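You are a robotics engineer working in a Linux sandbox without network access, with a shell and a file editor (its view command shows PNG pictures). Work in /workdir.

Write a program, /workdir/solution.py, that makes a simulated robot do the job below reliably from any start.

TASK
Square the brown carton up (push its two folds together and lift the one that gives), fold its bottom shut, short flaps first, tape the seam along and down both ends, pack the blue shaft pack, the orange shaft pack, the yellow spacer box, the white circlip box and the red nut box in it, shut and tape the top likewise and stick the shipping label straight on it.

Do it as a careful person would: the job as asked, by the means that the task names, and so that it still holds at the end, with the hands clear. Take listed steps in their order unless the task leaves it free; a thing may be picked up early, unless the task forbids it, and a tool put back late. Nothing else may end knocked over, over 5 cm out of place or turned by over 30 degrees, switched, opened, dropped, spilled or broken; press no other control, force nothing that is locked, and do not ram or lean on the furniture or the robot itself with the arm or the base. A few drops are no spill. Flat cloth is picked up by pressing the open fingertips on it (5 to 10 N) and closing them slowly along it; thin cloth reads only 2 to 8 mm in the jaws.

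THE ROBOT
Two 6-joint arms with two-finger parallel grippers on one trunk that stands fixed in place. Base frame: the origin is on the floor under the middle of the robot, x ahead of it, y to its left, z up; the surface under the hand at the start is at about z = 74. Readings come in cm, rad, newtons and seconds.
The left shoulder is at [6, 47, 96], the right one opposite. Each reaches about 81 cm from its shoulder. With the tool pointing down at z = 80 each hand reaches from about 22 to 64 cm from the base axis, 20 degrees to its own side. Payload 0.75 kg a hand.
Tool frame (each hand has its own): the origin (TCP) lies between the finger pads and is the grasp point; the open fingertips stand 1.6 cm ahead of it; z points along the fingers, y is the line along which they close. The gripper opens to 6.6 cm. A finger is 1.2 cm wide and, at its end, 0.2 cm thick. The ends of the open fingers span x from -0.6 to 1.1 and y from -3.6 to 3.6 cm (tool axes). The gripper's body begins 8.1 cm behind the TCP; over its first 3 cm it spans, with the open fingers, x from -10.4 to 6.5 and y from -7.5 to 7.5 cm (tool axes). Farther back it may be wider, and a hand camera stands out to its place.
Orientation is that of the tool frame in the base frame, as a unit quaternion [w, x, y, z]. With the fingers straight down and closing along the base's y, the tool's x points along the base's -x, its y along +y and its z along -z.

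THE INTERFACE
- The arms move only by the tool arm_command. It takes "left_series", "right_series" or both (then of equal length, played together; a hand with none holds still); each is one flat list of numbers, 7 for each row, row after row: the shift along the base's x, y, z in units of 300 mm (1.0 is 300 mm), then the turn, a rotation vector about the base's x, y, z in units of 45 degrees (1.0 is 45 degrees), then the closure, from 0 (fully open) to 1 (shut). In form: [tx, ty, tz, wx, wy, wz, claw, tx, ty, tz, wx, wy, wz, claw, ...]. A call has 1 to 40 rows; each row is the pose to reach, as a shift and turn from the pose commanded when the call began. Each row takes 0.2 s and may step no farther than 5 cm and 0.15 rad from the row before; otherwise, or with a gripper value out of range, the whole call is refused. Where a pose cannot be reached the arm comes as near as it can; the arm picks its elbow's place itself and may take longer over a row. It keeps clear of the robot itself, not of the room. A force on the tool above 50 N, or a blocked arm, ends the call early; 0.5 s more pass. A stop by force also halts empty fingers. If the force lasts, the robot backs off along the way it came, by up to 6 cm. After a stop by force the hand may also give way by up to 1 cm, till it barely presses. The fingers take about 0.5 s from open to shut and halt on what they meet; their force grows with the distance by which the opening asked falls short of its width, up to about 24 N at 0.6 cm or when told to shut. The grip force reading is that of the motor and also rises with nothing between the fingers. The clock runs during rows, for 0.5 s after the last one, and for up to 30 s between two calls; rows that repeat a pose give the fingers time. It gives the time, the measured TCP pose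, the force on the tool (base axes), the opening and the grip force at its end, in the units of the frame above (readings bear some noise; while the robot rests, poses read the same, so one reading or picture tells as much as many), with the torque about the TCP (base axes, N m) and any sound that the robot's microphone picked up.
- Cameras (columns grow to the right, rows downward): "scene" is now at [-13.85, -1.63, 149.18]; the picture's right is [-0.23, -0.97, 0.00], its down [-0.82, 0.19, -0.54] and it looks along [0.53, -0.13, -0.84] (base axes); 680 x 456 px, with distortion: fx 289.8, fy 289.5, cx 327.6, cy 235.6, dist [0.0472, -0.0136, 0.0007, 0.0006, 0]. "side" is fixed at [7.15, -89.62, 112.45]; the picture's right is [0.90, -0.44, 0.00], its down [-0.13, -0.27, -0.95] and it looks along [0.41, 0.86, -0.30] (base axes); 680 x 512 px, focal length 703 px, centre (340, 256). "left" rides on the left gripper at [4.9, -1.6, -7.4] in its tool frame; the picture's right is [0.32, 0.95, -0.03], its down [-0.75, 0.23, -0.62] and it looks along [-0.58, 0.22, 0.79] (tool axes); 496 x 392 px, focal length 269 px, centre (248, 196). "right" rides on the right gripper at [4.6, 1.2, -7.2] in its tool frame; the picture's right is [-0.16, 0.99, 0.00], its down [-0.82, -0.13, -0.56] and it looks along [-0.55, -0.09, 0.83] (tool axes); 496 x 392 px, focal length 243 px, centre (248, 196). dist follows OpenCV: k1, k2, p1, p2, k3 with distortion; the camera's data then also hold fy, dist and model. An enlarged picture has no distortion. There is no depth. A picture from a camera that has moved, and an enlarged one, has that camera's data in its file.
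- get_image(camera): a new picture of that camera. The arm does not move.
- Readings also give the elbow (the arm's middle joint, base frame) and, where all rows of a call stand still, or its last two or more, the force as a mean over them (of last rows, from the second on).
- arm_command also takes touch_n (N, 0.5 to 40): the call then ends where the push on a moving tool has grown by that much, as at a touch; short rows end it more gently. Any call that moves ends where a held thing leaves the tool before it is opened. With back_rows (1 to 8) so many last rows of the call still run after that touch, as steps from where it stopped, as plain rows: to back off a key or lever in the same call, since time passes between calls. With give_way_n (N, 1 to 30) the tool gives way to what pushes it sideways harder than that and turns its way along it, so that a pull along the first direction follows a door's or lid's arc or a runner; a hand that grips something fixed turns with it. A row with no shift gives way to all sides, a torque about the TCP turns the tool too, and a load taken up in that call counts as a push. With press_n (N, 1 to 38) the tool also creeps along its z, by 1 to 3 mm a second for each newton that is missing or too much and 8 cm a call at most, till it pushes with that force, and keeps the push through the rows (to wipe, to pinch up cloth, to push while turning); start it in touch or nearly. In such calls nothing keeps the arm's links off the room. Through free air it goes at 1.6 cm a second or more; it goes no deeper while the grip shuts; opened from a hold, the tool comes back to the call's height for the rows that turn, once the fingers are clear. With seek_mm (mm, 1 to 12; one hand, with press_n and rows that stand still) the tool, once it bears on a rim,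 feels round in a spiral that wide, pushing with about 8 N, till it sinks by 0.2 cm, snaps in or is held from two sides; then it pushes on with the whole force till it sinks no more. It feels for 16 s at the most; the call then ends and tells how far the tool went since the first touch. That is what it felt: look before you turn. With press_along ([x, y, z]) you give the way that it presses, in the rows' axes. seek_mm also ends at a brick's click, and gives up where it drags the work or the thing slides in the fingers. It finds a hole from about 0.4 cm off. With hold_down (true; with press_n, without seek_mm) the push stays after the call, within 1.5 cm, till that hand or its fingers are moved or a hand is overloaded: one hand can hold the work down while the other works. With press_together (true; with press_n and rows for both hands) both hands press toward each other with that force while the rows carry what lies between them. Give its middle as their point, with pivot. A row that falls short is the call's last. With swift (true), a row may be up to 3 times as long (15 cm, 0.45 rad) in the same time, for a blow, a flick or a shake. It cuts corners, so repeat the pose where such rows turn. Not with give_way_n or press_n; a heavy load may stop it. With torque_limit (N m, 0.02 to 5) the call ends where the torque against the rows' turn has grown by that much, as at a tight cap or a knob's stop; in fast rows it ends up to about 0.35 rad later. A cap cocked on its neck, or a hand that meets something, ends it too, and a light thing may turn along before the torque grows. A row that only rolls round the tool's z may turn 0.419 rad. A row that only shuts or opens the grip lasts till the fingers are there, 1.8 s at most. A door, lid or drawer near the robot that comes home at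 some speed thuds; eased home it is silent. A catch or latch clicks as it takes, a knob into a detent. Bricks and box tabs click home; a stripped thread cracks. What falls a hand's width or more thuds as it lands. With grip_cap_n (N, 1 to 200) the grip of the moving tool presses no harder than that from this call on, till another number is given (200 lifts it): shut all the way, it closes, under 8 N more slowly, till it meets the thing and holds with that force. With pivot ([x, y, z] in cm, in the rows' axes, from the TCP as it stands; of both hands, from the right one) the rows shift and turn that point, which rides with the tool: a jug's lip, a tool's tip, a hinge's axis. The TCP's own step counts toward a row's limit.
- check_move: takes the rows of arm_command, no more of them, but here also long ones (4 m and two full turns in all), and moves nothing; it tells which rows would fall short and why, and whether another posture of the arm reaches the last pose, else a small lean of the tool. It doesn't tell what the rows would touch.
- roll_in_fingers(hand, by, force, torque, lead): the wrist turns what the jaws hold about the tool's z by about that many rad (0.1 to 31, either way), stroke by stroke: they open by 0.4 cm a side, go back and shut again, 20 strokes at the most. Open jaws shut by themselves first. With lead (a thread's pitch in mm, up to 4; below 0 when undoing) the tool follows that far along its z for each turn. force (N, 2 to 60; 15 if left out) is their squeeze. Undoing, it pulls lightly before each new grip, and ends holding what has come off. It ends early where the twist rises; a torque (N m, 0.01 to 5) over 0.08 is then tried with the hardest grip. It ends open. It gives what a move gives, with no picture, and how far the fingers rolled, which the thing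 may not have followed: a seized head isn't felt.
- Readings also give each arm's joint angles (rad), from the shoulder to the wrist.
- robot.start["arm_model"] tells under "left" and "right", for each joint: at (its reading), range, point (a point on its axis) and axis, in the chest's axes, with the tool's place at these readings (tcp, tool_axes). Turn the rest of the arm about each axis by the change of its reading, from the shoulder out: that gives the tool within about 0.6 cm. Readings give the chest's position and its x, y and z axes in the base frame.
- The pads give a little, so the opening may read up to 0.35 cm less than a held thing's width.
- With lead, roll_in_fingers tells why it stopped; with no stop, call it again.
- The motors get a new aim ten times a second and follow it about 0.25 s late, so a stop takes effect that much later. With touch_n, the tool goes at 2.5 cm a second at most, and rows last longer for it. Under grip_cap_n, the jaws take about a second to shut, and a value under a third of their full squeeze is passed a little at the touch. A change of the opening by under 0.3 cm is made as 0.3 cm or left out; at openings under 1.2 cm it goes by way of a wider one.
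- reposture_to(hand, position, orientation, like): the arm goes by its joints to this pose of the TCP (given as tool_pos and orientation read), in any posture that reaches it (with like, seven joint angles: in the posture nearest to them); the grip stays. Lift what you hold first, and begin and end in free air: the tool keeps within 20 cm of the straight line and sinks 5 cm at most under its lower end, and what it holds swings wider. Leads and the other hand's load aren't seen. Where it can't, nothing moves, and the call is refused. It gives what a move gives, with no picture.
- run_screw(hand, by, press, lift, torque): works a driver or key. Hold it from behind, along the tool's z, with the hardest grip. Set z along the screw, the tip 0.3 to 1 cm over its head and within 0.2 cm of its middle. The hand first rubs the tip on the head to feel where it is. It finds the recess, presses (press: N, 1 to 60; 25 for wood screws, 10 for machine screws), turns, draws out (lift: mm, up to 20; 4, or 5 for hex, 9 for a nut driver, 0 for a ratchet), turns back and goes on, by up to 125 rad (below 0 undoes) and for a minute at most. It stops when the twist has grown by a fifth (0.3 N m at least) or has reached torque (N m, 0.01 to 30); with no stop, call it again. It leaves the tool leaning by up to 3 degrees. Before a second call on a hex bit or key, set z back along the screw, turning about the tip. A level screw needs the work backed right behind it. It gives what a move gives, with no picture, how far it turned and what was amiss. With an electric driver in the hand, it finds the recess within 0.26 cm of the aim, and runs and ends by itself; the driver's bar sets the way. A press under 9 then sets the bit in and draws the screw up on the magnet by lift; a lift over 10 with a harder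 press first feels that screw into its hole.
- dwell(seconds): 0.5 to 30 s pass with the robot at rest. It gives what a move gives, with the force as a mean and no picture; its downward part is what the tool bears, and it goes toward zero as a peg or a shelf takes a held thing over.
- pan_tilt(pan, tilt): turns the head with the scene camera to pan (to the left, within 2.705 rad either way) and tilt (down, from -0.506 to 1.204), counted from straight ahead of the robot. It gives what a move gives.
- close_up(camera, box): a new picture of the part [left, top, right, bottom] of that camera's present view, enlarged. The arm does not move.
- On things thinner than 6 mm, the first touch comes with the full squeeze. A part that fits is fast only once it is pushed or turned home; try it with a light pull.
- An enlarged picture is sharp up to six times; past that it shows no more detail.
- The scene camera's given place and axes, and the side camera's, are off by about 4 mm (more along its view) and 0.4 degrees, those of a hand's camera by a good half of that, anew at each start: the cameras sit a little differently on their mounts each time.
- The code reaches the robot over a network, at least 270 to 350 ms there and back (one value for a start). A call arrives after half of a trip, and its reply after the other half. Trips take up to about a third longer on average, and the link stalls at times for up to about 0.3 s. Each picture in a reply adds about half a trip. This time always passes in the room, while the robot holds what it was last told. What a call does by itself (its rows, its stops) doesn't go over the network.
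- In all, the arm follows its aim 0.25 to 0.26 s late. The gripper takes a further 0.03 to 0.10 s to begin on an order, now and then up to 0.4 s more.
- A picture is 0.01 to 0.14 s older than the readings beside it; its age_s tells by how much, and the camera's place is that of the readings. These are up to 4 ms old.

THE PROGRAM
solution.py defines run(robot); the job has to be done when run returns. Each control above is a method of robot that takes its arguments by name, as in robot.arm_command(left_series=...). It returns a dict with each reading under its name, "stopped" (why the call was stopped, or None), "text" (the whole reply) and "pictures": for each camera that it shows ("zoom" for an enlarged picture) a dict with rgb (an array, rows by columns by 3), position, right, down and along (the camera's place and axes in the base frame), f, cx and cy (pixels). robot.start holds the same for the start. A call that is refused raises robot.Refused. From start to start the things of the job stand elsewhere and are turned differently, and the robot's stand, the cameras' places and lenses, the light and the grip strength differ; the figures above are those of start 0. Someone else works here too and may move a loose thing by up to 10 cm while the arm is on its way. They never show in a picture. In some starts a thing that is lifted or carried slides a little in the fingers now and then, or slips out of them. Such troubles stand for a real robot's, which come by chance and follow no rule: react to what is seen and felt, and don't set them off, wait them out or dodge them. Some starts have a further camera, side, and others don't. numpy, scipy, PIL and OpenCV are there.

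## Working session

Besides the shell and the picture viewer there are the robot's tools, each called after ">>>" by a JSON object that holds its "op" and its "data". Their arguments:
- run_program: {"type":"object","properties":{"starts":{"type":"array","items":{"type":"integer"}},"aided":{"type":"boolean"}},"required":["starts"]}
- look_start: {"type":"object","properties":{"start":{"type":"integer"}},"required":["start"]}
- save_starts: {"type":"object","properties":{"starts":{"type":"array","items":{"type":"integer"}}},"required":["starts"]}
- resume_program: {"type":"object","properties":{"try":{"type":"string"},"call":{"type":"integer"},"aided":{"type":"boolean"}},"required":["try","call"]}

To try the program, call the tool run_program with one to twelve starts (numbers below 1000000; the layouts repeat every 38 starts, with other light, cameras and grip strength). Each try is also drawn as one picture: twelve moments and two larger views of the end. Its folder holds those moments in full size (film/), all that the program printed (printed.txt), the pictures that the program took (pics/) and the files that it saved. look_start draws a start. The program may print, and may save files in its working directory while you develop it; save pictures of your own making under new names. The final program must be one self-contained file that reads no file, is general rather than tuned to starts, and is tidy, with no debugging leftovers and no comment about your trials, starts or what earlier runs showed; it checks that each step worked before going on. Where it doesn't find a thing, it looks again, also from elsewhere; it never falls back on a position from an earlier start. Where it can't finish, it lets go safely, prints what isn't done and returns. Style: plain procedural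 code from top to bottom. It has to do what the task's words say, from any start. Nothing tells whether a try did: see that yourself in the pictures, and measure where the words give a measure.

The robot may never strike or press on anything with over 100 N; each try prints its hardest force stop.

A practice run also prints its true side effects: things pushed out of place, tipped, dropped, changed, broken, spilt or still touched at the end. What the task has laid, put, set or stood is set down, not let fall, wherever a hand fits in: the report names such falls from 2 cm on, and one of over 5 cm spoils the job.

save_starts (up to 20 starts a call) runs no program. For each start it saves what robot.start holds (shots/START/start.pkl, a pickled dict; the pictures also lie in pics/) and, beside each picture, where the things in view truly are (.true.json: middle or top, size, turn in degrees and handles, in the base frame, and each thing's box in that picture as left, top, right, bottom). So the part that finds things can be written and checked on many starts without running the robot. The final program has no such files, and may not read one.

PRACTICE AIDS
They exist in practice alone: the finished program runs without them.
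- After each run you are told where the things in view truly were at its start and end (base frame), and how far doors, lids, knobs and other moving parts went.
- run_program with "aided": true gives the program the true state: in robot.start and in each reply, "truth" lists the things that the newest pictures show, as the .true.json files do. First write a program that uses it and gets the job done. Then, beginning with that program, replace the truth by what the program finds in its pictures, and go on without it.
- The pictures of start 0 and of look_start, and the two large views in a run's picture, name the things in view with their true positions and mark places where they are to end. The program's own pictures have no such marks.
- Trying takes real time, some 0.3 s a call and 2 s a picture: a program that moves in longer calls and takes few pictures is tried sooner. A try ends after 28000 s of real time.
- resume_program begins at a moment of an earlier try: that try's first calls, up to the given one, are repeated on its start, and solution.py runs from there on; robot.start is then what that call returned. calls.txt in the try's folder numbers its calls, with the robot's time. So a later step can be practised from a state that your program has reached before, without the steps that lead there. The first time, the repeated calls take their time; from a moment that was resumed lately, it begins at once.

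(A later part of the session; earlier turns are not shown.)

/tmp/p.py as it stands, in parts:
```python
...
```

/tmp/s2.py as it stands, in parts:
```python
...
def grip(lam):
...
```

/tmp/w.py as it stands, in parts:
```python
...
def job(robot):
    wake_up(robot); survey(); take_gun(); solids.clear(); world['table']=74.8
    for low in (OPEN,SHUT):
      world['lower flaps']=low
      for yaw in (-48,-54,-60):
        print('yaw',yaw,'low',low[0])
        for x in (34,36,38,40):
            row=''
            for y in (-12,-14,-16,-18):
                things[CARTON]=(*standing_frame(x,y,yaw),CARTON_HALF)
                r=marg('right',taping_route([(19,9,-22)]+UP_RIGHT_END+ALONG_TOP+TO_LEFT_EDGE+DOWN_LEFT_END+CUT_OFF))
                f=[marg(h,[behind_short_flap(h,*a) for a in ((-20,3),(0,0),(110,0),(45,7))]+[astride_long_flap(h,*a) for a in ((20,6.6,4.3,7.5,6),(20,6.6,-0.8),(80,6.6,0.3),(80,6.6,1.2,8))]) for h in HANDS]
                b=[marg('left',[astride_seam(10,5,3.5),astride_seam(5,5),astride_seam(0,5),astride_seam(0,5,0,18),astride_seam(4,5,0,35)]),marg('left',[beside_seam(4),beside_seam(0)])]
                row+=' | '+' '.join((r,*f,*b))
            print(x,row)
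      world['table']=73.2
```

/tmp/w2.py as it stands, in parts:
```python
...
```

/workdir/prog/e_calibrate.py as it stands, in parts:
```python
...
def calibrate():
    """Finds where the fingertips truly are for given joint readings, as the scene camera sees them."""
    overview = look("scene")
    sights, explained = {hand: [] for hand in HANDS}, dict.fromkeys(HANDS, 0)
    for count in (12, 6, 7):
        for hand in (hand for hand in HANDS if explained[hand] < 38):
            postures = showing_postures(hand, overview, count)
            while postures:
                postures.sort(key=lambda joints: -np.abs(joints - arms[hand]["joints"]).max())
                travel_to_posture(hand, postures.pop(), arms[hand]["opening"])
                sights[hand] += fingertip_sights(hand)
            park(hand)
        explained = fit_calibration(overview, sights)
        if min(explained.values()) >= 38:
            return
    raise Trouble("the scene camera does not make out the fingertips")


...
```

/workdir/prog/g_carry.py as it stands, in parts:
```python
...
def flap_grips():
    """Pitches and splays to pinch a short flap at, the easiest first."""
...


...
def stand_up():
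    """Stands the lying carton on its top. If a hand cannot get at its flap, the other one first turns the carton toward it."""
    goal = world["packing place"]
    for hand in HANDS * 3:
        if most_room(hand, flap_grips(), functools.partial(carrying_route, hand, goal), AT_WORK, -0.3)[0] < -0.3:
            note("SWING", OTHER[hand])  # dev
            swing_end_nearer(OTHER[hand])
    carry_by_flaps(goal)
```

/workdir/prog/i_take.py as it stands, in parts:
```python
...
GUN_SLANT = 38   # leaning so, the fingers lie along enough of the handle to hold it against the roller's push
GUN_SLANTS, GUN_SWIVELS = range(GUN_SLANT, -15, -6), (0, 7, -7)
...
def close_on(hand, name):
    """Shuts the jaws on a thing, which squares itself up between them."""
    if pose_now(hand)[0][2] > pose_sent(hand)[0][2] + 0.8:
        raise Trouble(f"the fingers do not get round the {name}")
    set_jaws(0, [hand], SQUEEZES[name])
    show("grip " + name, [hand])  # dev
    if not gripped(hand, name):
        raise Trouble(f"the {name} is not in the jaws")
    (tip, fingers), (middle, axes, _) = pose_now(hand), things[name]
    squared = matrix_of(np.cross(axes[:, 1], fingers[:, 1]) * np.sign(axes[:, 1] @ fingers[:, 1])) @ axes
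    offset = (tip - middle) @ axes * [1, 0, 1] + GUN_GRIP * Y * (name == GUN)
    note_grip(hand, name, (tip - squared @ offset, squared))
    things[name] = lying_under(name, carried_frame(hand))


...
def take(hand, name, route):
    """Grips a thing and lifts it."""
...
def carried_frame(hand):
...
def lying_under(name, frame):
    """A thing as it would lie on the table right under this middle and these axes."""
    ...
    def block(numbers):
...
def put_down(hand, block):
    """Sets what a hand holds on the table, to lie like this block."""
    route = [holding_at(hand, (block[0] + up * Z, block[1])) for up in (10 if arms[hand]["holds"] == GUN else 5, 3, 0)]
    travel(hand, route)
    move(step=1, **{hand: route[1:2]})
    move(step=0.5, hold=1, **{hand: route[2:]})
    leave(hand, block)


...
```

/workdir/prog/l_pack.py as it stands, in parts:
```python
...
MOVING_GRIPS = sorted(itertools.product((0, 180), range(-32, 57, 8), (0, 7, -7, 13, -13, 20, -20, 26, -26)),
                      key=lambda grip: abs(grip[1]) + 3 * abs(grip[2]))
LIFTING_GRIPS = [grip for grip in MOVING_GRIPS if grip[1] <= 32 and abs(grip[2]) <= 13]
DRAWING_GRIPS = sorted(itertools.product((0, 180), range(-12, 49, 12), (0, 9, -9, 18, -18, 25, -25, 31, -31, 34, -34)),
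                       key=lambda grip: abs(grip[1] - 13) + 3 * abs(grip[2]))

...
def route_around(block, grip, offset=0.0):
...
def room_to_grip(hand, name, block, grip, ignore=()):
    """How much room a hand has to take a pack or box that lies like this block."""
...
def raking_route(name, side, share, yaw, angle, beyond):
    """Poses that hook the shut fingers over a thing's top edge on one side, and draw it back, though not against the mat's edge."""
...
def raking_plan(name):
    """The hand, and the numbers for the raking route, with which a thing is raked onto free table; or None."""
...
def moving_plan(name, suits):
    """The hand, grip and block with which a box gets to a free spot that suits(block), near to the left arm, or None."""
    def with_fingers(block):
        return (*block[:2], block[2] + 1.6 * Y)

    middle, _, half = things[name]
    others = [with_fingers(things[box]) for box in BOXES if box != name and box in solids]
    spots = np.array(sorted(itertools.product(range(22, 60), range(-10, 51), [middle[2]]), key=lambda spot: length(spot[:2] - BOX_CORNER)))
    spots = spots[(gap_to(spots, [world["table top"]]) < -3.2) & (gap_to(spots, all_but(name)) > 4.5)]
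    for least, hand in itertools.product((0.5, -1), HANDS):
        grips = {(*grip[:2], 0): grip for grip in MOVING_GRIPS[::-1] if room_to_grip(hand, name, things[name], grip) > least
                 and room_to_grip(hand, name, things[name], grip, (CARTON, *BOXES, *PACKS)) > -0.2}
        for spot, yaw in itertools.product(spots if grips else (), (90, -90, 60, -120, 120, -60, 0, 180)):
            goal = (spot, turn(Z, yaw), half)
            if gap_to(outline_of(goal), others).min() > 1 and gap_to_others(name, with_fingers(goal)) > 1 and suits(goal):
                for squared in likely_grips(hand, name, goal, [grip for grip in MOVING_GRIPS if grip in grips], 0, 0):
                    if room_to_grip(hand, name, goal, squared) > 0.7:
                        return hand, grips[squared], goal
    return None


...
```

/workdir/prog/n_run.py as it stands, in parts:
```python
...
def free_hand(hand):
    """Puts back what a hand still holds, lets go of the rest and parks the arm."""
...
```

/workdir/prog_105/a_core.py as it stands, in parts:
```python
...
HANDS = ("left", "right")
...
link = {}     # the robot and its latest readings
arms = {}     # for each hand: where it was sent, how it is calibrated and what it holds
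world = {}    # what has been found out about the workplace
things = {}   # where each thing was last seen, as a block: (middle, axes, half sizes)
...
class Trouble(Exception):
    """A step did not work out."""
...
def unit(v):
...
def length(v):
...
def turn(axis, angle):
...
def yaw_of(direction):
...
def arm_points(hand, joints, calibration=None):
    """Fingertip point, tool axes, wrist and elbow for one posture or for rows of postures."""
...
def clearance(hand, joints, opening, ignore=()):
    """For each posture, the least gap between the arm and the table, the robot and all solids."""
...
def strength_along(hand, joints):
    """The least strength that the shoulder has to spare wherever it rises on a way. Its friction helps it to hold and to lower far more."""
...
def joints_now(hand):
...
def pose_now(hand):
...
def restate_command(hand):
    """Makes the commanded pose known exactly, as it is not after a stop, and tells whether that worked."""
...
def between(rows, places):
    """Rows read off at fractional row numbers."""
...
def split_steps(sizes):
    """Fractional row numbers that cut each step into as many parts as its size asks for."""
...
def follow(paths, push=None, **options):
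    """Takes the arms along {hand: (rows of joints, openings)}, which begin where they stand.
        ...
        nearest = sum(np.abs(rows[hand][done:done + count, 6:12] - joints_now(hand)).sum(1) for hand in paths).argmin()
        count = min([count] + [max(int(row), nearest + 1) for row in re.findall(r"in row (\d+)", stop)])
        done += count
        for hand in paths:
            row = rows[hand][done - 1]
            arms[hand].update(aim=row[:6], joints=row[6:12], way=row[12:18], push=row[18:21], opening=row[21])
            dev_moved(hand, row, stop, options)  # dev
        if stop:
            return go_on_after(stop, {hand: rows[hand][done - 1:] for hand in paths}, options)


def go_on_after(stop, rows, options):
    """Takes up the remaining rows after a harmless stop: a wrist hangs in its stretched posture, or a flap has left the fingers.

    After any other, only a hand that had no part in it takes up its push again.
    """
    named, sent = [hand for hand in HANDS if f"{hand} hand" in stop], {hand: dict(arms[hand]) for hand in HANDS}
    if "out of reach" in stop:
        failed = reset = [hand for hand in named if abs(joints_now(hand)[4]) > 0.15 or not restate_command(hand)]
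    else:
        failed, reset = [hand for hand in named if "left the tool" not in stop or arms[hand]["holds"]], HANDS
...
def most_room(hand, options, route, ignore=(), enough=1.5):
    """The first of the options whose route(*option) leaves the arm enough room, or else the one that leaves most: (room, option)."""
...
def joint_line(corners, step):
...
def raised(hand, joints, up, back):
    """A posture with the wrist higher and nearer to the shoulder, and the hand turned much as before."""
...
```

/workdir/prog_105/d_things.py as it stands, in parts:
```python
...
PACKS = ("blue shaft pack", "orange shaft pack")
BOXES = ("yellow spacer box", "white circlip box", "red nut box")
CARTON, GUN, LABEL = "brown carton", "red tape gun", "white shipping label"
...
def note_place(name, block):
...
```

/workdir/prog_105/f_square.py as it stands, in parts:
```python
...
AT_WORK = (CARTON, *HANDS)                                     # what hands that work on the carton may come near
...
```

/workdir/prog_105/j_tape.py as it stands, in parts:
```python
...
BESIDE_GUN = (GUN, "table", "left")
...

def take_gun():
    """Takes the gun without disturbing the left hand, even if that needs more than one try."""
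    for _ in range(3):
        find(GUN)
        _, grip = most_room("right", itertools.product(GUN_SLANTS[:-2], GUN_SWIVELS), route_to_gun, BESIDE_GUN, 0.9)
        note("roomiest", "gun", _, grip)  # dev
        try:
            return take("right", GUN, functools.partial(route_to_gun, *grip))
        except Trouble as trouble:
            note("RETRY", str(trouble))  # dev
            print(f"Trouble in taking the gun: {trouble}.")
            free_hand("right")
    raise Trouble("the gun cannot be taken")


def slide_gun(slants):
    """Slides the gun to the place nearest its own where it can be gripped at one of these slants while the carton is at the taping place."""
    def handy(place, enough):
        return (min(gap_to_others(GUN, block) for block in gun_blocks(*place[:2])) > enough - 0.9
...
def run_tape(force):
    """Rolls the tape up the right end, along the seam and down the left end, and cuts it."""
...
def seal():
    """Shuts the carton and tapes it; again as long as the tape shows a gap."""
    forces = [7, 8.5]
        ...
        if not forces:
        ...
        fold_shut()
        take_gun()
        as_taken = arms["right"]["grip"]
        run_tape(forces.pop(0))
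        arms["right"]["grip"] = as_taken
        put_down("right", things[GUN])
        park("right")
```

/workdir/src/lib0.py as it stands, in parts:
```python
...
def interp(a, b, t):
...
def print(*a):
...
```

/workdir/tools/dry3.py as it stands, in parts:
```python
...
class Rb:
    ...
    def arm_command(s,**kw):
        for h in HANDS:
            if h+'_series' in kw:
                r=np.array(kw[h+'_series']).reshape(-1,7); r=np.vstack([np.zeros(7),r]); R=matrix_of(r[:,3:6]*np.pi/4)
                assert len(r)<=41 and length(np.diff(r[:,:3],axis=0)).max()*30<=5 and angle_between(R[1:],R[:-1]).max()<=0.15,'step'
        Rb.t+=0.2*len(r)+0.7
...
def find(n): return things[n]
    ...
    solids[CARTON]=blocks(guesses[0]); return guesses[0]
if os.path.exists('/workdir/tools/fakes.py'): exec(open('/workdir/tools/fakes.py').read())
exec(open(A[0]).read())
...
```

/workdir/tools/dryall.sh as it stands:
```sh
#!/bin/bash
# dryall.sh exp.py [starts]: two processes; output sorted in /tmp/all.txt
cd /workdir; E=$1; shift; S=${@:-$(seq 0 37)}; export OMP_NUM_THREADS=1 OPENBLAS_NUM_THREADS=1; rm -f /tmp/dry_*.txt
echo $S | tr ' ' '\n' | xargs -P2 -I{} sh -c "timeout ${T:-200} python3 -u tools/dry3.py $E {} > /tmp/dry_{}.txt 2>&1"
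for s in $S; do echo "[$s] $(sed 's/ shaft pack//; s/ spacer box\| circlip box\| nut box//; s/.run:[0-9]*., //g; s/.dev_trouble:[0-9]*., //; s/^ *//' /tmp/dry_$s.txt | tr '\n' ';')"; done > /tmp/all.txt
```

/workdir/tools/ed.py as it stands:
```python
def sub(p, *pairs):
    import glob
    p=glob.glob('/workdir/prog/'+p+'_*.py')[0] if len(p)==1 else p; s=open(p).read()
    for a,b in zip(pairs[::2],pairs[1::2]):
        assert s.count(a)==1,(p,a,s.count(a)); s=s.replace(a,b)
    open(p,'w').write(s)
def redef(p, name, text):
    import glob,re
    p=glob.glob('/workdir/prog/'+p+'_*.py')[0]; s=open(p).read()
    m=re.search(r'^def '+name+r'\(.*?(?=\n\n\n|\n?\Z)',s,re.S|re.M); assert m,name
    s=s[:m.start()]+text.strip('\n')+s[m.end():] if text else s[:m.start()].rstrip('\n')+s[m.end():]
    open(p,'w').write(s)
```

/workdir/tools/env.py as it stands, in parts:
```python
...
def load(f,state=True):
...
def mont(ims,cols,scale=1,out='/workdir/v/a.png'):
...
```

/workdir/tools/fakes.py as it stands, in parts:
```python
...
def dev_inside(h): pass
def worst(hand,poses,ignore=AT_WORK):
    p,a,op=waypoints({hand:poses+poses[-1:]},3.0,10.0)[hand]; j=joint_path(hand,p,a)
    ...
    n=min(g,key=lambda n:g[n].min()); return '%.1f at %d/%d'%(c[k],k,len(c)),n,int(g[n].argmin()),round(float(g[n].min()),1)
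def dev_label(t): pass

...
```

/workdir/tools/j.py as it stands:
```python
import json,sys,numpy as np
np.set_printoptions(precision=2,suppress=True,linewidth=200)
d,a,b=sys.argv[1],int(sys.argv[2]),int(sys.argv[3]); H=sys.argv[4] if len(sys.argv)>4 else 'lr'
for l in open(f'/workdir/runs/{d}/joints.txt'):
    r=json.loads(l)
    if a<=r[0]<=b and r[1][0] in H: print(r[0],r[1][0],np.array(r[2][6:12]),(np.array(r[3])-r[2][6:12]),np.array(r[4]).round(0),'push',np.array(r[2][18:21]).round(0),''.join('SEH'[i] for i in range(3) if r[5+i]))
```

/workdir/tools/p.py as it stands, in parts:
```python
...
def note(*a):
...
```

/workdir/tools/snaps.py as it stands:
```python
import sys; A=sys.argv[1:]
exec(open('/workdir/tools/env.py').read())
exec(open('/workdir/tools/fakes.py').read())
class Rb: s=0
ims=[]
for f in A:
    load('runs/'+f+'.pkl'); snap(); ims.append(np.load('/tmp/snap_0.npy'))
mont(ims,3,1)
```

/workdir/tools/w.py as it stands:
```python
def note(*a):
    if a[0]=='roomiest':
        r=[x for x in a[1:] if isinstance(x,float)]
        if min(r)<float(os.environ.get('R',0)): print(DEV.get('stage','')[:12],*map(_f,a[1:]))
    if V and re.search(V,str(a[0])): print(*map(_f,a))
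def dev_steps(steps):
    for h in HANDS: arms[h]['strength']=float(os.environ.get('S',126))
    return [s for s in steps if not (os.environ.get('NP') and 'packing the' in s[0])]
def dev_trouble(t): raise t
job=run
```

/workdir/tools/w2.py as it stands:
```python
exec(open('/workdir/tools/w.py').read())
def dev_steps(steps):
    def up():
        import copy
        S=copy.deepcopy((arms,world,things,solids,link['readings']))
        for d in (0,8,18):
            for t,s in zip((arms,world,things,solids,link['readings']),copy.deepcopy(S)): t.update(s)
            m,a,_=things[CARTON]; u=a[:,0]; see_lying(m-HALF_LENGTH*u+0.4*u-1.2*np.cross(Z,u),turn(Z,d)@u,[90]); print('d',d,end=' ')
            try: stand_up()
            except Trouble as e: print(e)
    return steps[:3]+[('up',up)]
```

```bash
cd /workdir && python3 - <<'E'
exec(open('/workdir/tools/ed.py').read())
sub('g','AT_WORK, -0.3)[0] < -0.3:','AT_WORK, -1)[0] < -9:','If a hand cannot get at its flap','If a hand does not reach its flap')
E
python3 - <<'E'
s=open('/workdir/tools/w2.py').read()
s=s.replace("            try: stand_up()","""            for h in HANDS:
                rt=functools.partial(carrying_route,h,world['packing place']); r,g=most_room(h,flap_grips(),rt,AT_WORK)
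                if r<0: print(h,g,worst(h,rt(*g)),things[CARTON][0],round(yaw_of(things[CARTON][1][:,0])))
            try: stand_up()""")
open('/workdir/tools/w2.py','w').write(s)
E
R=-50 V=SWING T=120 tools/dryall.sh tools/w2.py 2 37 25; cat /tmp/all.txt | cut -c1-900
```

```text
[2] d 0 left (49, 16) ('-0.4 at 3/27', 'plat', 22, -0.4) [ 39.77 -12.07  81.7 ] -78;d 8 left (49, 4) ('-0.4 at 3/27', 'plat', 23, -0.4) [ 41.58 -11.55  81.7 ] -70;d 18 left (49, 4) ('-0.1 at 3/28', 'plat', 23, -0.1) [ 43.72 -10.56  81.7 ] -60;2 ok 240 87 6.2;
[37] squaring the 0.41 (36 40) 0.79 25 -99.00 0;squaring the 1.23 (36 40) 0.50 25 -99.00 0;d 0 right (49, 16) ('-0.4 at 3/27', 'plat', 22, -0.4) [ 38.49 -18.15  81.7 ] -99;d 8 d 18 37 ok 312 119 6.2;
[25] d 0 d 8 left (25, 10) ('unreach 0/26', array([ 1.54,  1.35,  0.2 , -1.12,  1.92,  1.7 ]), np.float64(-0.38)) [ 46.36 -16.22  83.4 ] -57;SWING right;d 18 left (25, 10) ('unreach 0/26', array([ 1.5 ,  1.35,  0.2 , -1.09,  2.04,  1.77]), np.float64(-0.38)) [ 48.21 -14.78  83.4 ] -47;SWING right;SWING right;25 ok 291 105 4.8;
```

```bash
cd /workdir && python3 - <<'E'
exec(open('/workdir/tools/ed.py').read())
sub('a','''            return go_on_after(stop, {hand: rows[hand][done - 1:] for hand in paths}, options)
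''','''            return go_on_after(stop, {hand: rows[hand][done - 1:] for hand in paths}, options)
    for hand in paths:
        note_wrist_posture(hand)


def note_wrist_posture(hand):
    """A wrist may come out of its stretched posture on the other side than planned."""
    arm, astray = arms[hand], (joints_now(hand) - arms[hand]["joints"]) * [0, 0, 0, 1, 0, 1]
    if abs(astray[3]) > np.pi / 2:
        note("FLIPPED", hand)  # dev
        arm.update({key: arm[key] * [1, 1, 1, 1, -1, 1] + np.pi * np.sign(astray) for key in ("joints", "aim")})
''')
redef('a','travel_to_posture','''def free_way(hand, goal, opening):
    """Rows of joints through free air to a posture, by way of one or two higher ones where something is in between."""
    start, chance = arms[hand]["joints"], np.random.default_rng(0)
    ends, candidates = clearance(hand, np.array([start, goal]), opening), [[start, goal]]
    for size in np.linspace(6, 30, 150):
        first, second = (raised(hand, end, *chance.uniform([0, -0.3], 1) * size) for end in (start, goal))
        middle = raised(hand, start + (goal - start) * chance.uniform(0, 1, 6), *chance.uniform([0, -0.5], 1) * size)
        candidates += [[start, middle, goal], [start, first, second, goal], [start, first, middle, second, goal]]
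    candidates.sort(key=lambda corners: np.abs(np.diff(corners, axis=0)).max(1).sum())

    def keeps_clear(joints):
        gone = np.r_[0, np.cumsum(np.abs(np.diff(joints, axis=0)).max(1))]
        near_ends = np.minimum(ends[0] + 4 * gone, ends[1] + 4 * (gone[-1] - gone))
        return (clearance(hand, joints, opening) >= np.minimum(wanted, near_ends - dip)).all()

    for wanted, dip, strength in ((2.4, 0.2, 0), (1.2, 0.2, -3), (0.6, 0.9, -5.4)):
        for corners in candidates:
            joints = joint_line(corners, 0.12)
            if keeps_clear(joints) and keeps_clear(joint_line(corners, 0.025)) and (not arms[hand]["weight"] or strength_along(hand, joints) > strength):
                gaps, strides = clearance(hand, joints, opening), length(np.diff(arm_points(hand, joints)[0], axis=0))
                return between(joints, split_steps(strides / np.maximum(np.minimum(gaps[:-1], gaps[1:]) / 2, 1.5)))
    note("no way", hand, start, goal, ends)  # dev
    raise Trouble(f"the {hand} arm finds no free way")


def travel_to_posture(hand, goal, opening):
    """Goes through free air to a posture; once more if the wrist has ended the other way round."""
    arm = arms[hand]
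    for _ in range(3):
        if np.allclose(arm["joints"], goal, atol=1e-3) and np.isclose(arm["opening"], opening):
            return
        if not arm["exact"] and clearance(hand, arm["joints"][None], arm["opening"])[0] > 2.5:
            restate_command(hand)
        joints = free_way(hand, goal, max(opening, arm["opening"]))
        follow({hand: (joints, np.interp(np.arange(len(joints)), [0, min(4, len(joints) - 1)], [arm["opening"], opening]))})
        if not arm["exact"] or np.abs(joints_now(hand) - arm["joints"]).max() > (0.5 if arm["weight"] else 0.07):
            restate_command(hand)
''')
E
grep -h 'roomiest gun' runs/{09[6-7],10[0-5]}_*/log.txt | awk '{print $4,$5,$6}' | tr '\n' ';'; grep -h 'slide gun' runs/{097,105}_*/log.txt | awk '{print $4,$5,$6,$7}' | tr '\n' ';'; cat tools/p.py
```

```text
6.30 (38 0);7.32 (38 0);7.18 (38 0);4.54 (38 0);4.75 (38 0);5.28 (38 0);5.28 (38 0);5.20 (38 0);4.04 (38 0);1.79 (38 0);2.07 (38 0);1.37 (38 0);0.35 (38 0);0.34 (38 0);7.15 (38 0);7.33 (38 0);7.60 (38 0);2.70 (38 0);6.76 (38 0);7.19 (38 0);6.89 (38 0);7.15 (38 0);3.23 (38 0);3.79 (38 0);3.98 (38 0);7.07 (38 0);6.67 (38 0);1.86 (38 0);2.11 (38 0);5.18 (38 0);2.04 (38 0);1.94 (38 0);1.08 (38 0);1.74 (38 0);2.90 (38 0);3.03 (38 0);7.07 (38 0);5.00 (38 0);5.10 (38 0);2.67 (38 0);1.28 (8 0);1.86 (38 0);1.34 (38 0);2.09 (38 0);2.06 (38 0);5.14 (38 0);5.03 (38 0);7.42 (38 0);7.36 (38 0);7.41 (38 0);7.80 (38 0);7.76 (38 0);7.64 (38 0);0 0 0 0.00;0 0 0 0.00;0 0 0 0.00;0 0 9 2.60;0 0 0 0.00;0 0 0 0.00;0 0 -9 2.60;0 0 0 0.00;0 -3 18 8.15;-3 -3 18 9.41;1 -1 0 7.97;0 0 0 0.00;0 0 0 0.00;6 0 18 10.13;0 0 -9 2.60;0 0 0 0.00;0 0 0 0.00;0 0 0 0.00;0 0 0 0.00;0 0 0 0.00;2 0 -18 6.71;0 0 0 0.00;0 0 0 0.00;# packing only, from st/N.pkl, with noise
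exec(open('/workdir/tools/w.py').read())
rng=np.random.default_rng(int(os.environ.get('SEED',0))); last={}
_n=note
def note(*a):
    if a[0]=='draw': last.update(hand=a[2],grip=a[5]); print(a[1][0].upper(),a[2][0],'%+d'%a[3],a[4],*a[5][1:])
    elif a[0]=='search' and (a[1]>500 or a[2]=='failed'): print('s',*a[1:])
    elif a[0]=='aside': print('a')
    elif a[0]=='expected':
        n=last['name']; m,R,h=things[n]; away=R[:,1]*np.sign(R[:,1]@(m-shoulder(last['hand'])))
        note_place(n,(m+away*abs(last['grip'][2])**2/2500+rng.normal(0,0.2,3)*FLAT,turn(Z,rng.normal(0,1))@R,h))
    elif V: _n(*a)
def job(r):
    load(f'/workdir/st/{Rb.s}.pkl'); link['robot']=r; d=rng.normal(0,0.4,3)*FLAT+0.3*X
    if os.environ.get('SWAP'): a,b=(things[n] for n in PACKS); note_place(PACKS[0],b); note_place(PACKS[1],a)
    for h in HANDS: arms[h]['strength']=float(os.environ.get('S',126))
    for n in PACKS+(LABEL,GUN): m,R,h=things[n]; note_place(n,(m+d,R,h))
    for n in PACKS+BOXES*(not os.environ.get('NB')): last['name']=n; pack(n)
```

```bash
cd /workdir && python3 - <<'E'
exec(open('/workdir/tools/ed.py').read())
redef('j','take_gun','''def take_gun():
    """Takes the gun without disturbing the left hand, even if that needs more than one try."""
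    def best_grip():
        return most_room("right", itertools.product(GUN_SLANTS[:3], GUN_SWIVELS), route_to_gun, BESIDE_GUN, 0.9)

    for _ in range(3):
        try:
            find(GUN)
            note("roomiest", "gun", *best_grip())  # dev
            if best_grip()[0] < 0:
                slide_gun([GUN_SLANT])
            return take("right", GUN, functools.partial(route_to_gun, *best_grip()[1]))
        except Trouble as trouble:
            note("RETRY", str(trouble))  # dev
            print(f"Trouble in taking the gun: {trouble}.")
            free_hand("right")
    raise Trouble("the gun cannot be taken")
''')
sub('j','''        as_taken = arms["right"]["grip"]
        run_tape(forces.pop(0))
        arms["right"]["grip"] = as_taken
''','''        run_tape(forces.pop(0))
''')
sub('i','''    things[name] = lying_under(name, carried_frame(hand))
''','''    things[name], arms[hand]["first grip"] = lying_under(name, carried_frame(hand)), arms[hand]["grip"]
''','''    """Sets what a hand holds on the table, to lie like this block."""
''','''    """Sets what a hand holds on the table, to lie like this block. The table rights a gun that has tilted in the jaws."""
    if arms[hand]["holds"] == GUN:
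        arms[hand]["grip"] = arms[hand]["first grip"]
''')
open('tools/fakes.py','a').write('''
_rk=rake_nearer
def rake_nearer(n):
    p=raking_plan(n); _rk(n); r=raking_route(n,*p[1]); m,R,h=things[n]; d=r[3][0]-r[2][0]; d=d-unit(d)*0.8
    if n in BOXES or not p[1][1]: note_place(n,(m+d,R,h))
    else:
        e=np.sign((r[2][0]-m)@R[:,0]); a=m-e*h[0]*R[:,0]; b=m+e*h[0]*R[:,0]+d; note_place(n,((a+b)/2,turn(Z,yaw_of(e*(b-a))),h))
''')
E
V='aside|rake|draw|plan' timeout 400 python3 tools/dry3.py tools/w.py 11 2>&1 | cut -c1-200 | tail -6
```

```text
plan orange shaft pack (right (180 8 -7) (0 2.50 -4.50) 8)
plan yellow spacer box (left (0 32 0) (8.80 0 -1.70) 32)
plan white circlip box (left (0 -8 0) (-8.20 0 -1.70) -8)
rake red nut box (left (0 0 12.66 54 1))
rake red nut box None
11 TROUBLE the red nut box is out of reach ['run:60', 'dev_trouble:9', 'run:56', 'pack:350', 'rake_nearer:48', 'rake_nearer:242']
```

```bash
cd /workdir && python3 -c "
import numpy as np,cv2
cv2.imwrite('v/a.png',cv2.resize(np.load('/tmp/snap_11.npy'),None,fx=2,fy=2)[...,::-1])"
```

```text
(no output)
```

View /workdir/v/a.png

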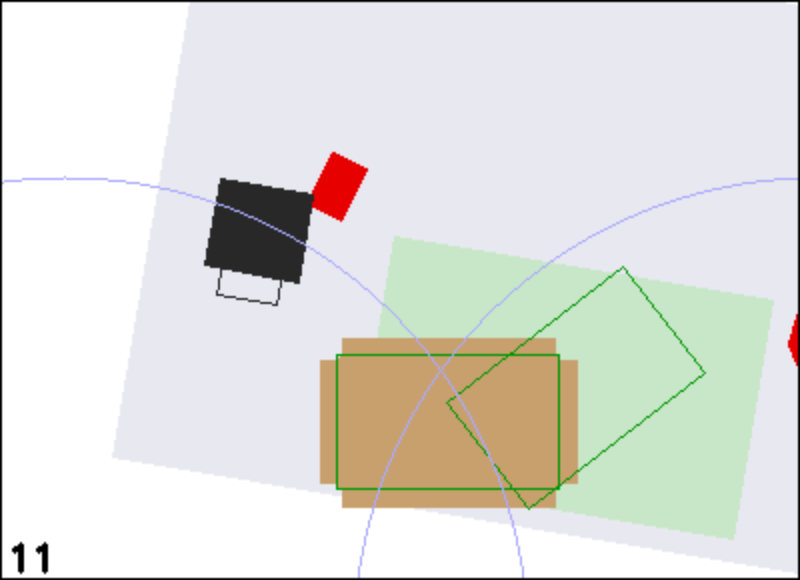

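```bash
cd /workdir && cat > /tmp/a.py <<'E'
exec(open('/workdir/tools/env.py').read())
d=load('runs/105_start11/state_165.pkl'); n='red nut box'
for dx in (0,0.35):
  m,a,h=things[n]; m=m+dx*X
  for off in (-1.5,0,1,1.5,2,2.5):
    b=(m+off*a[:,0],a,h)
    R=sorted(((room_to_grip('left',n,b,g),g) for g in MOVING_GRIPS),reverse=True)[:5]; print(off,[(round(float(a),1),g) for a,g in R])
E
python3 /tmp/a.py
```

```text
-1.5 [(-0.4, (0, 32, 26)), (-0.8, (0, 32, 20)), (-1.0, (0, 40, 26)), (-1.2, (180, -24, 13)), (-1.2, (180, -24, 20))]
0 [(-0.6, (0, 40, 26)), (-0.9, (0, 40, 20)), (-1.0, (0, 32, 13)), (-1.2, (0, 48, 26)), (-1.4, (0, 40, 13))]
1 [(-0.3, (0, 40, 26)), (-0.7, (0, 40, 20)), (-0.9, (0, 48, 26)), (-1.2, (0, 40, 13)), (-1.2, (0, 48, 20))]
1.5 [(-0.5, (0, 40, 20)), (-0.8, (0, 48, 26)), (-1.0, (0, 40, 13)), (-1.1, (0, 48, 20)), (-1.5, (0, 40, 7))]
2 [(-0.6, (0, 48, 26)), (-0.9, (0, 48, 20)), (-1.3, (0, 56, 26)), (-1.4, (0, 40, 7)), (-1.5, (0, 48, 13))]
2.5 [(-0.5, (0, 48, 26)), (-0.8, (0, 48, 20)), (-1.2, (0, 56, 26)), (-1.3, (0, 48, 13)), (-1.6, (0, 56, 20))]
-1.5 [(-0.3, (0, 32, 26)), (-0.8, (0, 32, 20)), (-1.0, (0, 40, 26)), (-1.4, (0, 40, 20)), (-1.5, (0, 32, 13))]
0 [(-0.6, (0, 40, 26)), (-1.0, (0, 40, 20)), (-1.3, (0, 48, 26)), (-1.5, (0, 40, 13)), (-1.6, (0, 48, 20))]
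1 [(-0.3, (0, 40, 26)), (-0.7, (0, 40, 20)), (-1.0, (0, 48, 26)), (-1.2, (0, 40, 13)), (-1.3, (0, 48, 20))]
1.5 [(-0.8, (0, 48, 26)), (-1.1, (0, 40, 13)), (-1.1, (0, 48, 20)), (-1.5, (0, 56, 26)), (-1.6, (0, 40, 7))]
2 [(-0.7, (0, 48, 26)), (-1.0, (0, 48, 20)), (-1.4, (0, 56, 26)), (-1.5, (0, 48, 13)), (-1.8, (0, 56, 20))]
2.5 [(-0.6, (0, 48, 26)), (-0.9, (0, 48, 20)), (-1.2, (0, 56, 26)), (-1.4, (0, 48, 13)), (-1.7, (0, 56, 20))]
```

```bash
cd /workdir && python3 - <<'E'
exec(open('/workdir/tools/ed.py').read())
sub('l','''LIFTING_GRIPS = [grip for grip in MOVING_GRIPS if grip[1] <= 32 and abs(grip[2]) <= 13]
''','''LIFTING_GRIPS = [grip for grip in MOVING_GRIPS if grip[1] <= 32 and abs(grip[2]) <= 13]
SKEWED_GRIPS = [(end + skew, slant, sideways) for end, slant, sideways in MOVING_GRIPS if abs(sideways) <= 13 for skew in (13, -13)]
''','''        grips = {(*grip[:2], 0): grip for grip in MOVING_GRIPS[::-1] if room_to_grip(hand, name, things[name], grip) > least
                 and room_to_grip(hand, name, things[name], grip, (CARTON, *BOXES, *PACKS)) > -0.2}''',
'''        grips = {(180 * (grip[0] > 90), grip[1], 0): grip for grip in reversed(MOVING_GRIPS + SKEWED_GRIPS * (least < 0.5))
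                 if room_to_grip(hand, name, things[name], grip) > least
                 and room_to_grip(hand, name, things[name], grip, (CARTON, *BOXES, *PACKS)) > -0.2}''',
'itertools.product((0.5, -1), HANDS)','itertools.product((0.5, 0.2, -1), HANDS)')
E
cat > /tmp/a.py <<'E'
exec(open('/workdir/tools/env.py').read())
d=load('runs/105_start11/state_165.pkl'); n='red nut box'
R=sorted(((room_to_grip('left',n,things[n],g),g) for g in SKEWED_GRIPS),reverse=True)[:9]; print([(round(float(a),1),g) for a,g in R])
E
python3 /tmp/a.py; V='aside|rake' NP=1 T=150 tools/dryall.sh tools/w.py; grep -v ' ok ' /tmp/all.txt | cut -c1-400; for s in $(seq 0 37); do echo -n "[$s]"; grep -o '(\(-\?[0-9]* \?\)\{3\}) \[' /tmp/dry_$s.txt | tr -d '[\n'; done
```

```text
[(-0.8, (13, 32, -7)), (-1.0, (193, -32, 0)), (-1.3, (13, 40, 13)), (-1.3, (13, 32, -13)), (-1.3, (13, 40, 0)), (-1.4, (193, -32, 7)), (-1.5, (13, 40, 7)), (-1.6, (13, 40, -7)), (-1.9, (-13, 32, 13))]
[0](180 8 0) (0 0 0) [1](0 0 0) [2](0 0 0) [3](0 0 0) [4](0 0 13) (0 0 0) (0 0 7) (0 0 0) [5](0 0 0) (0 8 0) [6](0 0 0) [7][8](0 0 0) (0 0 0) [9][10](0 0 0) (0 0 0) [11](0 0 0) (0 0 0) (0 0 0) [12](0 0 0) (0 0 7) [13](180 24 0) (0 0 0) [14][15](0 0 0) [16](0 -8 0) (0 0 0) [17](0 0 0) (0 0 0) [18][19](0 0 0) (0 0 0) [20](0 0 0) [21](0 0 0) [22](0 0 0) [23](180 8 0) (0 0 0) [24](0 0 0) (0 0 0) (0 16 0) [25](0 0 0) [26](0 0 0) [27](0 0 0) (0 0 0) [28][29](0 0 0) (0 0 0) [30][31](0 0 0) (0 0 7) [32](180 24 0) [33](0 0 0) (0 0 0) [34](180 0 0) [35](0 0 0) [36](0 0 0) (180 -32 0) [37](0 0 0) (0 0 0) 
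```

```bash
cd /workdir && cat > /tmp/a.py <<'E'
exec(open('/workdir/tools/env.py').read())
s=open('tools/fakes.py').read(); exec(s[s.index('def worst'):s.index('def dev_label')])
d=load('runs/105_start11/state_165.pkl'); n='red nut box'
for g in ((13,40,0),(13,40,13),(13,32,0),(13,40,7),(0,40,26)):
    print(g,worst('left',route_around(things[n],g),(n,'table',*HANDS)),worst('left',route_around(things[n],g),(n,'table',*HANDS,*PACKS)))
E
python3 /tmp/a.py;  python3 tools/snaps.py 105_start11/state_165;  V='aside|rake|draw|plan' timeout 400 python3 tools/dry3.py tools/w.py 11 2>&1 | cut -c1-200 | tail -4
```

```text
(13, 40, 0) ('-1.3 at 5/8', 'white shipping label', 3, -1.3) ('-1.3 at 5/8', 'white shipping label', 3, -1.3)
(13, 40, 13) ('-1.2 at 6/8', 'white shipping label', 3, -1.2) ('-1.2 at 6/8', 'white shipping label', 3, -1.2)
(13, 32, 0) ('unreach 5/8', array([ 0.57,  1.22,  0.59, -0.22,  0.83,  0.48]), np.float64(-0.0)) ('unreach 5/8', array([ 0.57,  1.22,  0.59, -0.22,  0.83,  0.48]), np.float64(-0.0))
(13, 40, 7) ('-1.5 at 5/8', 'white shipping label', 3, -1.5) ('-1.5 at 5/8', 'white shipping label', 3, -1.5)
(0, 40, 26) ('-0.8 at 6/8', 'orange shaft pack', 6, -0.8) ('-0.5 at 6/8', 'white shipping label', 23, -0.5)
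plan white circlip box (left (0 -8 0) (-8.20 0 -1.70) -8)
rake red nut box (left (0 0 12.66 54 1))
rake red nut box None
11 TROUBLE the red nut box is out of reach ['run:60', 'dev_trouble:9', 'run:56', 'pack:352', 'rake_nearer:48', 'rake_nearer:243']
```

View /workdir/v/a.png

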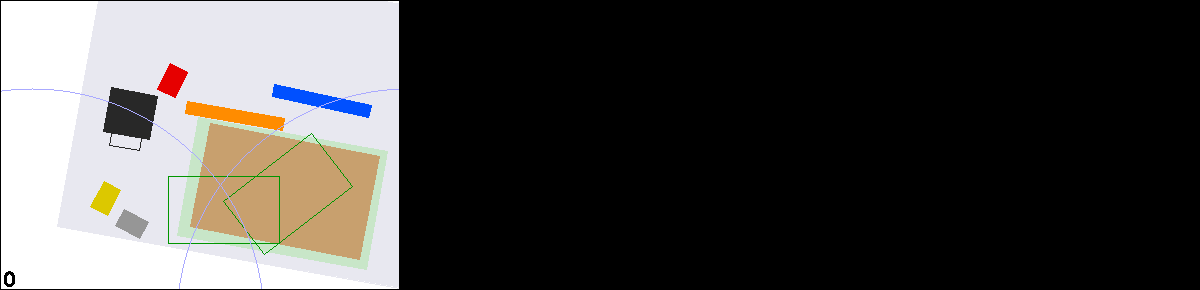

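```bash
cd /workdir && cp prog_105/l_pack.py prog/l_pack.py && python3 - <<'E'
exec(open('/workdir/tools/ed.py').read())
sub('l','''    for least, hand in itertools.product((0.5, -1), HANDS):
        grips = {(*grip[:2], 0): grip for grip in MOVING_GRIPS[::-1] if room_to_grip(hand, name, things[name], grip) > least}''',
'''    rooms = {(hand, grip): room_to_grip(hand, name, things[name], grip) for hand in HANDS for grip in MOVING_GRIPS}
    for least, hand in itertools.product((0.5, 0, -0.4, -0.7, -1), HANDS):
        grips = {(*grip[:2], 0): grip for grip in MOVING_GRIPS[::-1] if rooms[hand, grip] > least}''')
E
V='aside|rake|draw|plan' timeout 400 python3 tools/dry3.py tools/w.py 11 2>&1 | cut -c1-200; NP=1 T=150 tools/dryall.sh tools/w.py; grep -v ' ok ' /tmp/all.txt | cut -c1-400; cat exp/go.py exp/one.py exp/x.py; python3 tools/build.py exp/one.py 105_start25 213
```

```text
aside white circlip box left (0 0 0) [49.7  10.   75.68] [29.   22.   75.68] 60.00
aside red nut box left (0 40 26) [65.8  12.   75.68] [43.   34.   75.68] -60.00
draw blue shaft pack right 10.82 ppR (0 12 0)
plan blue shaft pack (right (0 0 13) (0 -2.50 -4.50) 0)
draw orange shaft pack right 10.82 pppppp (180 12 0)
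plan orange shaft pack (right (180 8 -7) (0 2.50 -4.50) 8)
plan yellow spacer box (left (0 24 -7) (8.80 0 -1.70) 28)
plan white circlip box (left (0 -8 0) (-8.20 0 -1.70) -8)
plan red nut box (left (0 8 0) (0.30 0 -1.70) 8)
11 ok 1202 440 9.4
def job(robot):
    DEV['allow']=DEV.get('troubles',0)+6
    whole(robot)
def job(robot):
    DEV['allow']=DEV.get('troubles',0)+1
    global dev_steps
    old=dev_steps
    def dev_steps(steps):
        s=old(steps); return s[:1]+[(t,lambda: 1/0) for t,_ in s[1:]]
    whole(robot)
def job(robot):
    DEV['allow']=DEV.get('troubles',0)+3
    free_hands(); whole(robot)
```

>>> {"op": "resume_program", "data": {"try": "105_start25", "call": 213, "aided": true}}

```text
start 25: the program ran to its end; ended at 522 s after 23 calls; force stops 0; side effects: none; picture: runs/106_start25/film.png
truly, at the start (base frame, cm): brown carton middle [41.4, -7.2, 75.1], turned -65.0 degrees; blue shaft pack middle [70.2, -19.3, 76.2], turned 103.0 degrees; brown carton inside top [37.4, -9.1, 83.3], turned -65.0 degrees; orange shaft pack middle [64.6, 9.0, 76.2], turned 129.0 degrees; yellow spacer box middle [33.1, 22.7, 76.8], turned -73.0 degrees; white circlip box middle [47.1, 17.5, 76.8], turned -128.0 degrees; red nut box middle [45.2, 27.7, 76.8], turned -94.0 degrees; shipping label middle [58.1, 30.2, 82.3], turned -57.0 degrees; brown carton left bottom flap middle [31.2, -5.9, 75.8], turned to 0.0 degrees (shut 90.0, open 0.0); brown carton front bottom flap middle [33.1, -11.0, 75.1], turned to 0.0 degrees (shut 90.0, open 0.0); brown carton left wall middle [39.1, -2.2, 75.8], turned to 2.0 degrees (shut 90.0, open 0.0); brown carton left top flap middle [47.0, 1.5, 75.8], turned to 0.0 degrees (shut 90.0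, open 0.0); brown carton front top flap middle [49.7, -3.4, 75.1], turned to 0.0 degrees (shut 90.0, open 0.0); brown carton back bottom flap middle [39.9, -25.5, 76.1], turned to 0.0 degrees (shut 90.0, open 0.0); brown carton back wall middle [48.2, -21.7, 76.1], turned to 178.0 degrees (shut 90.0, open 0.0); brown carton back top flap middle [56.4, -17.9, 76.1], turned to 0.0 degrees (shut 90.0, open 0.0)
truly, at the end (base frame, cm): brown carton middle [40.9, -15.9, 75.1], turned -56.0 degrees; blue shaft pack middle [70.2, -19.3, 76.2], turned 103.0 degrees; brown carton inside top [37.2, -18.4, 83.3], turned -56.0 degrees; orange shaft pack middle [64.6, 9.0, 76.2], turned 129.0 degrees; yellow spacer box middle [33.1, 22.7, 76.8], turned -73.0 degrees; white circlip box middle [27.6, 32.2, 76.8], turned 90.0 degrees; red nut box middle [45.2, 27.7, 76.8], turned -94.0 degrees; shipping label middle [58.1, 30.2, 82.3], turned -57.0 degrees; brown carton right bottom flap middle [41.6, -32.7, 83.3], turned to -0.5 degrees (shut 90.0, open 0.0); brown carton back bottom flap middle [34.0, -22.1, 91.5], turned to -0.9 degrees (shut 90.0, open 0.0)
truly, parts that move: brown carton left bottom flap turns from 90 (shut) to 0 (open) degrees: 0 at the start, 0 to 0 on the way, 0 at the end; brown carton front bottom flap turns from 90 (shut) to 0 (open) degrees: 0 at the start, 0 to 0.3 on the way, 0.3 at the end; brown carton left wall turns from 90 (shut) to 0 (open) degrees: 2 at the start, 2 to 97.3 on the way, 95.9 at the end; brown carton left top flap turns from 90 (shut) to 0 (open) degrees: 0 at the start, 0 to 0 on the way, 0 at the end; brown carton front top flap turns from 90 (shut) to 0 (open) degrees: 0 at the start, 0 to 0.4 on the way, 0.4 at the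 end; brown carton back bottom flap turns from 90 (shut) to 0 (open) degrees: 0 at the start, -0.9 to 0 on the way, -0.9 at the end; brown carton back wall turns from 90 (shut) to 0 (open) degrees: 178 at the start, 45 to 178 on the way, 94.5 at the end; brown carton back top flap turns from 90 (shut) to 0 (open) degrees: 0 at the start, 0 to 0 on the way, 0 at the end
Trouble in standing it on its top: the right hand has no room.
```

```bash
cd /workdir && cut -c1-220 runs/106_start25/log.txt;  python3 tools/j.py 106_start25 213 225 r; python3 tools/vw.py 106_start25 3 0.7 carton trouble
```

```text
213 SWING right
213 roomiest right 2.23 (43 10)
215 carton fit [ 37.83  -3.19 -58.61  90.94  -0.2 ] 0.98 0.98
215  carton (44.40 -14.70 75.10) -59.00 0  {}
221 carton fit [ 36.58  -5.12 -66.58  88.    -0.21] 0.23 0.23
221  carton (34.50 -19.80 77.30) -69.00 10  {backwall:92.8 rightwall:87.2}
222 carton fit [ 31.72  -7.21 -69.1   88.58   1.83] 0.76 0.65
222  carton (34.50 -19.80 77.30) -69.00 10  {backwall:92.9 rightwall:87.1}
223 carton fit [ 31.36  -7.42 -67.44  85.47   2.8 ] 0.78 0.66
223  carton (34.50 -19.80 77.30) -69.00 10  {backwall:92.9 rightwall:87.1}
223 SWING right
223 roomiest right -99.00 (25 10)
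223 TROUBLE the right hand has no room (stand_up:1540 swing_end_nearer:1524 come_to_carton:1446 <lambda>:1524 roomiest:476)
223 CKPT trouble t 491.00 cpu 3.96
236 SWING right
236 roomiest right -99.00 (25 10)
236 TROUBLE the right hand has no room (stand_up:1540 swing_end_nearer:1524 come_to_carton:1446 <lambda>:1524 roomiest:476)
236 CKPT trouble t 521.80 cpu 4.31
236 CRASH Trouble the right hand has no room (job:2742 run:2633 dev_trouble:2727 run:2629 stand_up:1540 swing_end_nearer:1524 come_to_carton:1446 <lambda>:1524 roomiest:476)
236 CKPT end t 521.80 cpu 4.32
214 r [ 0.07 -0.08  2.51 -1.59 -0.44  1.05] [ 0.   -0.    0.    0.01  0.01 -0.01] [-7. -2.  2.] push [0. 0. 0.] E
216 r [ 0.18  0.17  2.41 -1.18 -0.41  0.69] [ 0.01  0.   -0.01  0.    0.01  0.  ] [-6. -2.  2.] push [0. 0. 0.] E
217 r [ 0.18  0.17  2.41 -1.18 -0.41  0.69] [ 0.01  0.01 -0.01 -0.    0.01  0.01] [-6. -0.  4.] push [0. 0. 0.] E
218 r [ 0.35  0.    2.67 -0.36 -0.34  0.16] [ 0.   -0.   -0.   -0.    0.01  0.  ] [ 8. -0. -6.] push [0. 0. 0.] E
219 r [ 0.35  0.    2.67 -0.36 -0.34  0.16] [ 0.01 -0.    0.    0.02  0.01 -0.01] [ 6.  1. -4.] push [0. 0. 0.] E
220 r [ 0.29 -0.35  2.77 -1.08 -0.16  0.85] [ 0.   -0.    0.   -0.03  0.01  0.03] [ 7.  1. -2.] push [0. 0. 0.] E
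225 r [ 0.29 -0.35  2.77 -1.08 -0.16  0.85] [ 0.01 -0.01  0.    0.02  0.01 -0.01] [ 8. -2. -2.] push [0. 0. 0.] E
```

View /workdir/v/a.png

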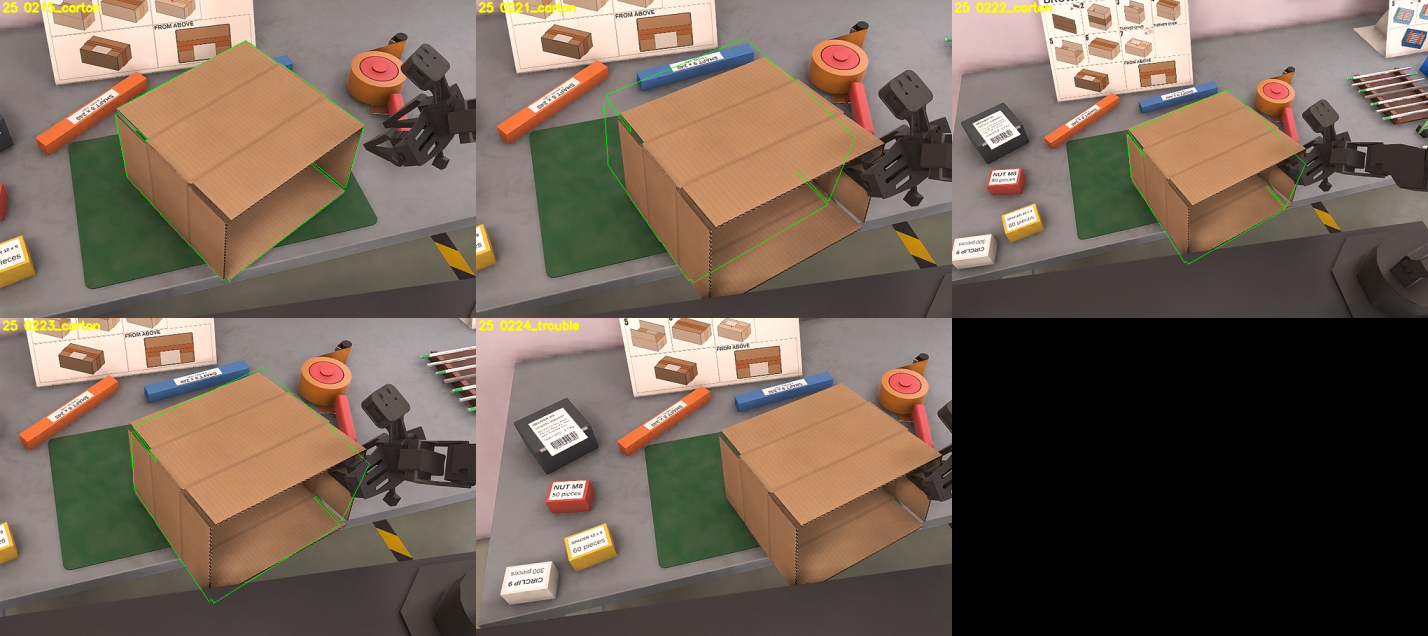

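```bash
cd /workdir && python3 - <<'E'
exec(open('/workdir/tools/env.py').read())
d=load(glob.glob('runs/106_start25/view_0221*')[0]); print(link['readings']['right_width'], pose_now('right')[0])
im=d['view']['rgb'][130:400,420:680]
F=sorted(glob.glob('runs/106_start25/film/*')); print([f.split('/')[-1] for f in F])
mont([cv2.resize(im,None,fx=1.7,fy=1.7)]+[cv2.imread(f)[...,::-1] for f in F[1:6]],3,0.7)
E
```

```text
4.5 [ 33.8  -35.02  88.62]
['00_0s.png', '01_25s.png', '02_55s.png', '03_78s.png', '04_108s.png', '05_145s.png', '06_174s.png', '07_222s.png', '08_299s.png', '09_374s.png', '10_442s.png', '11_522s.png']
```

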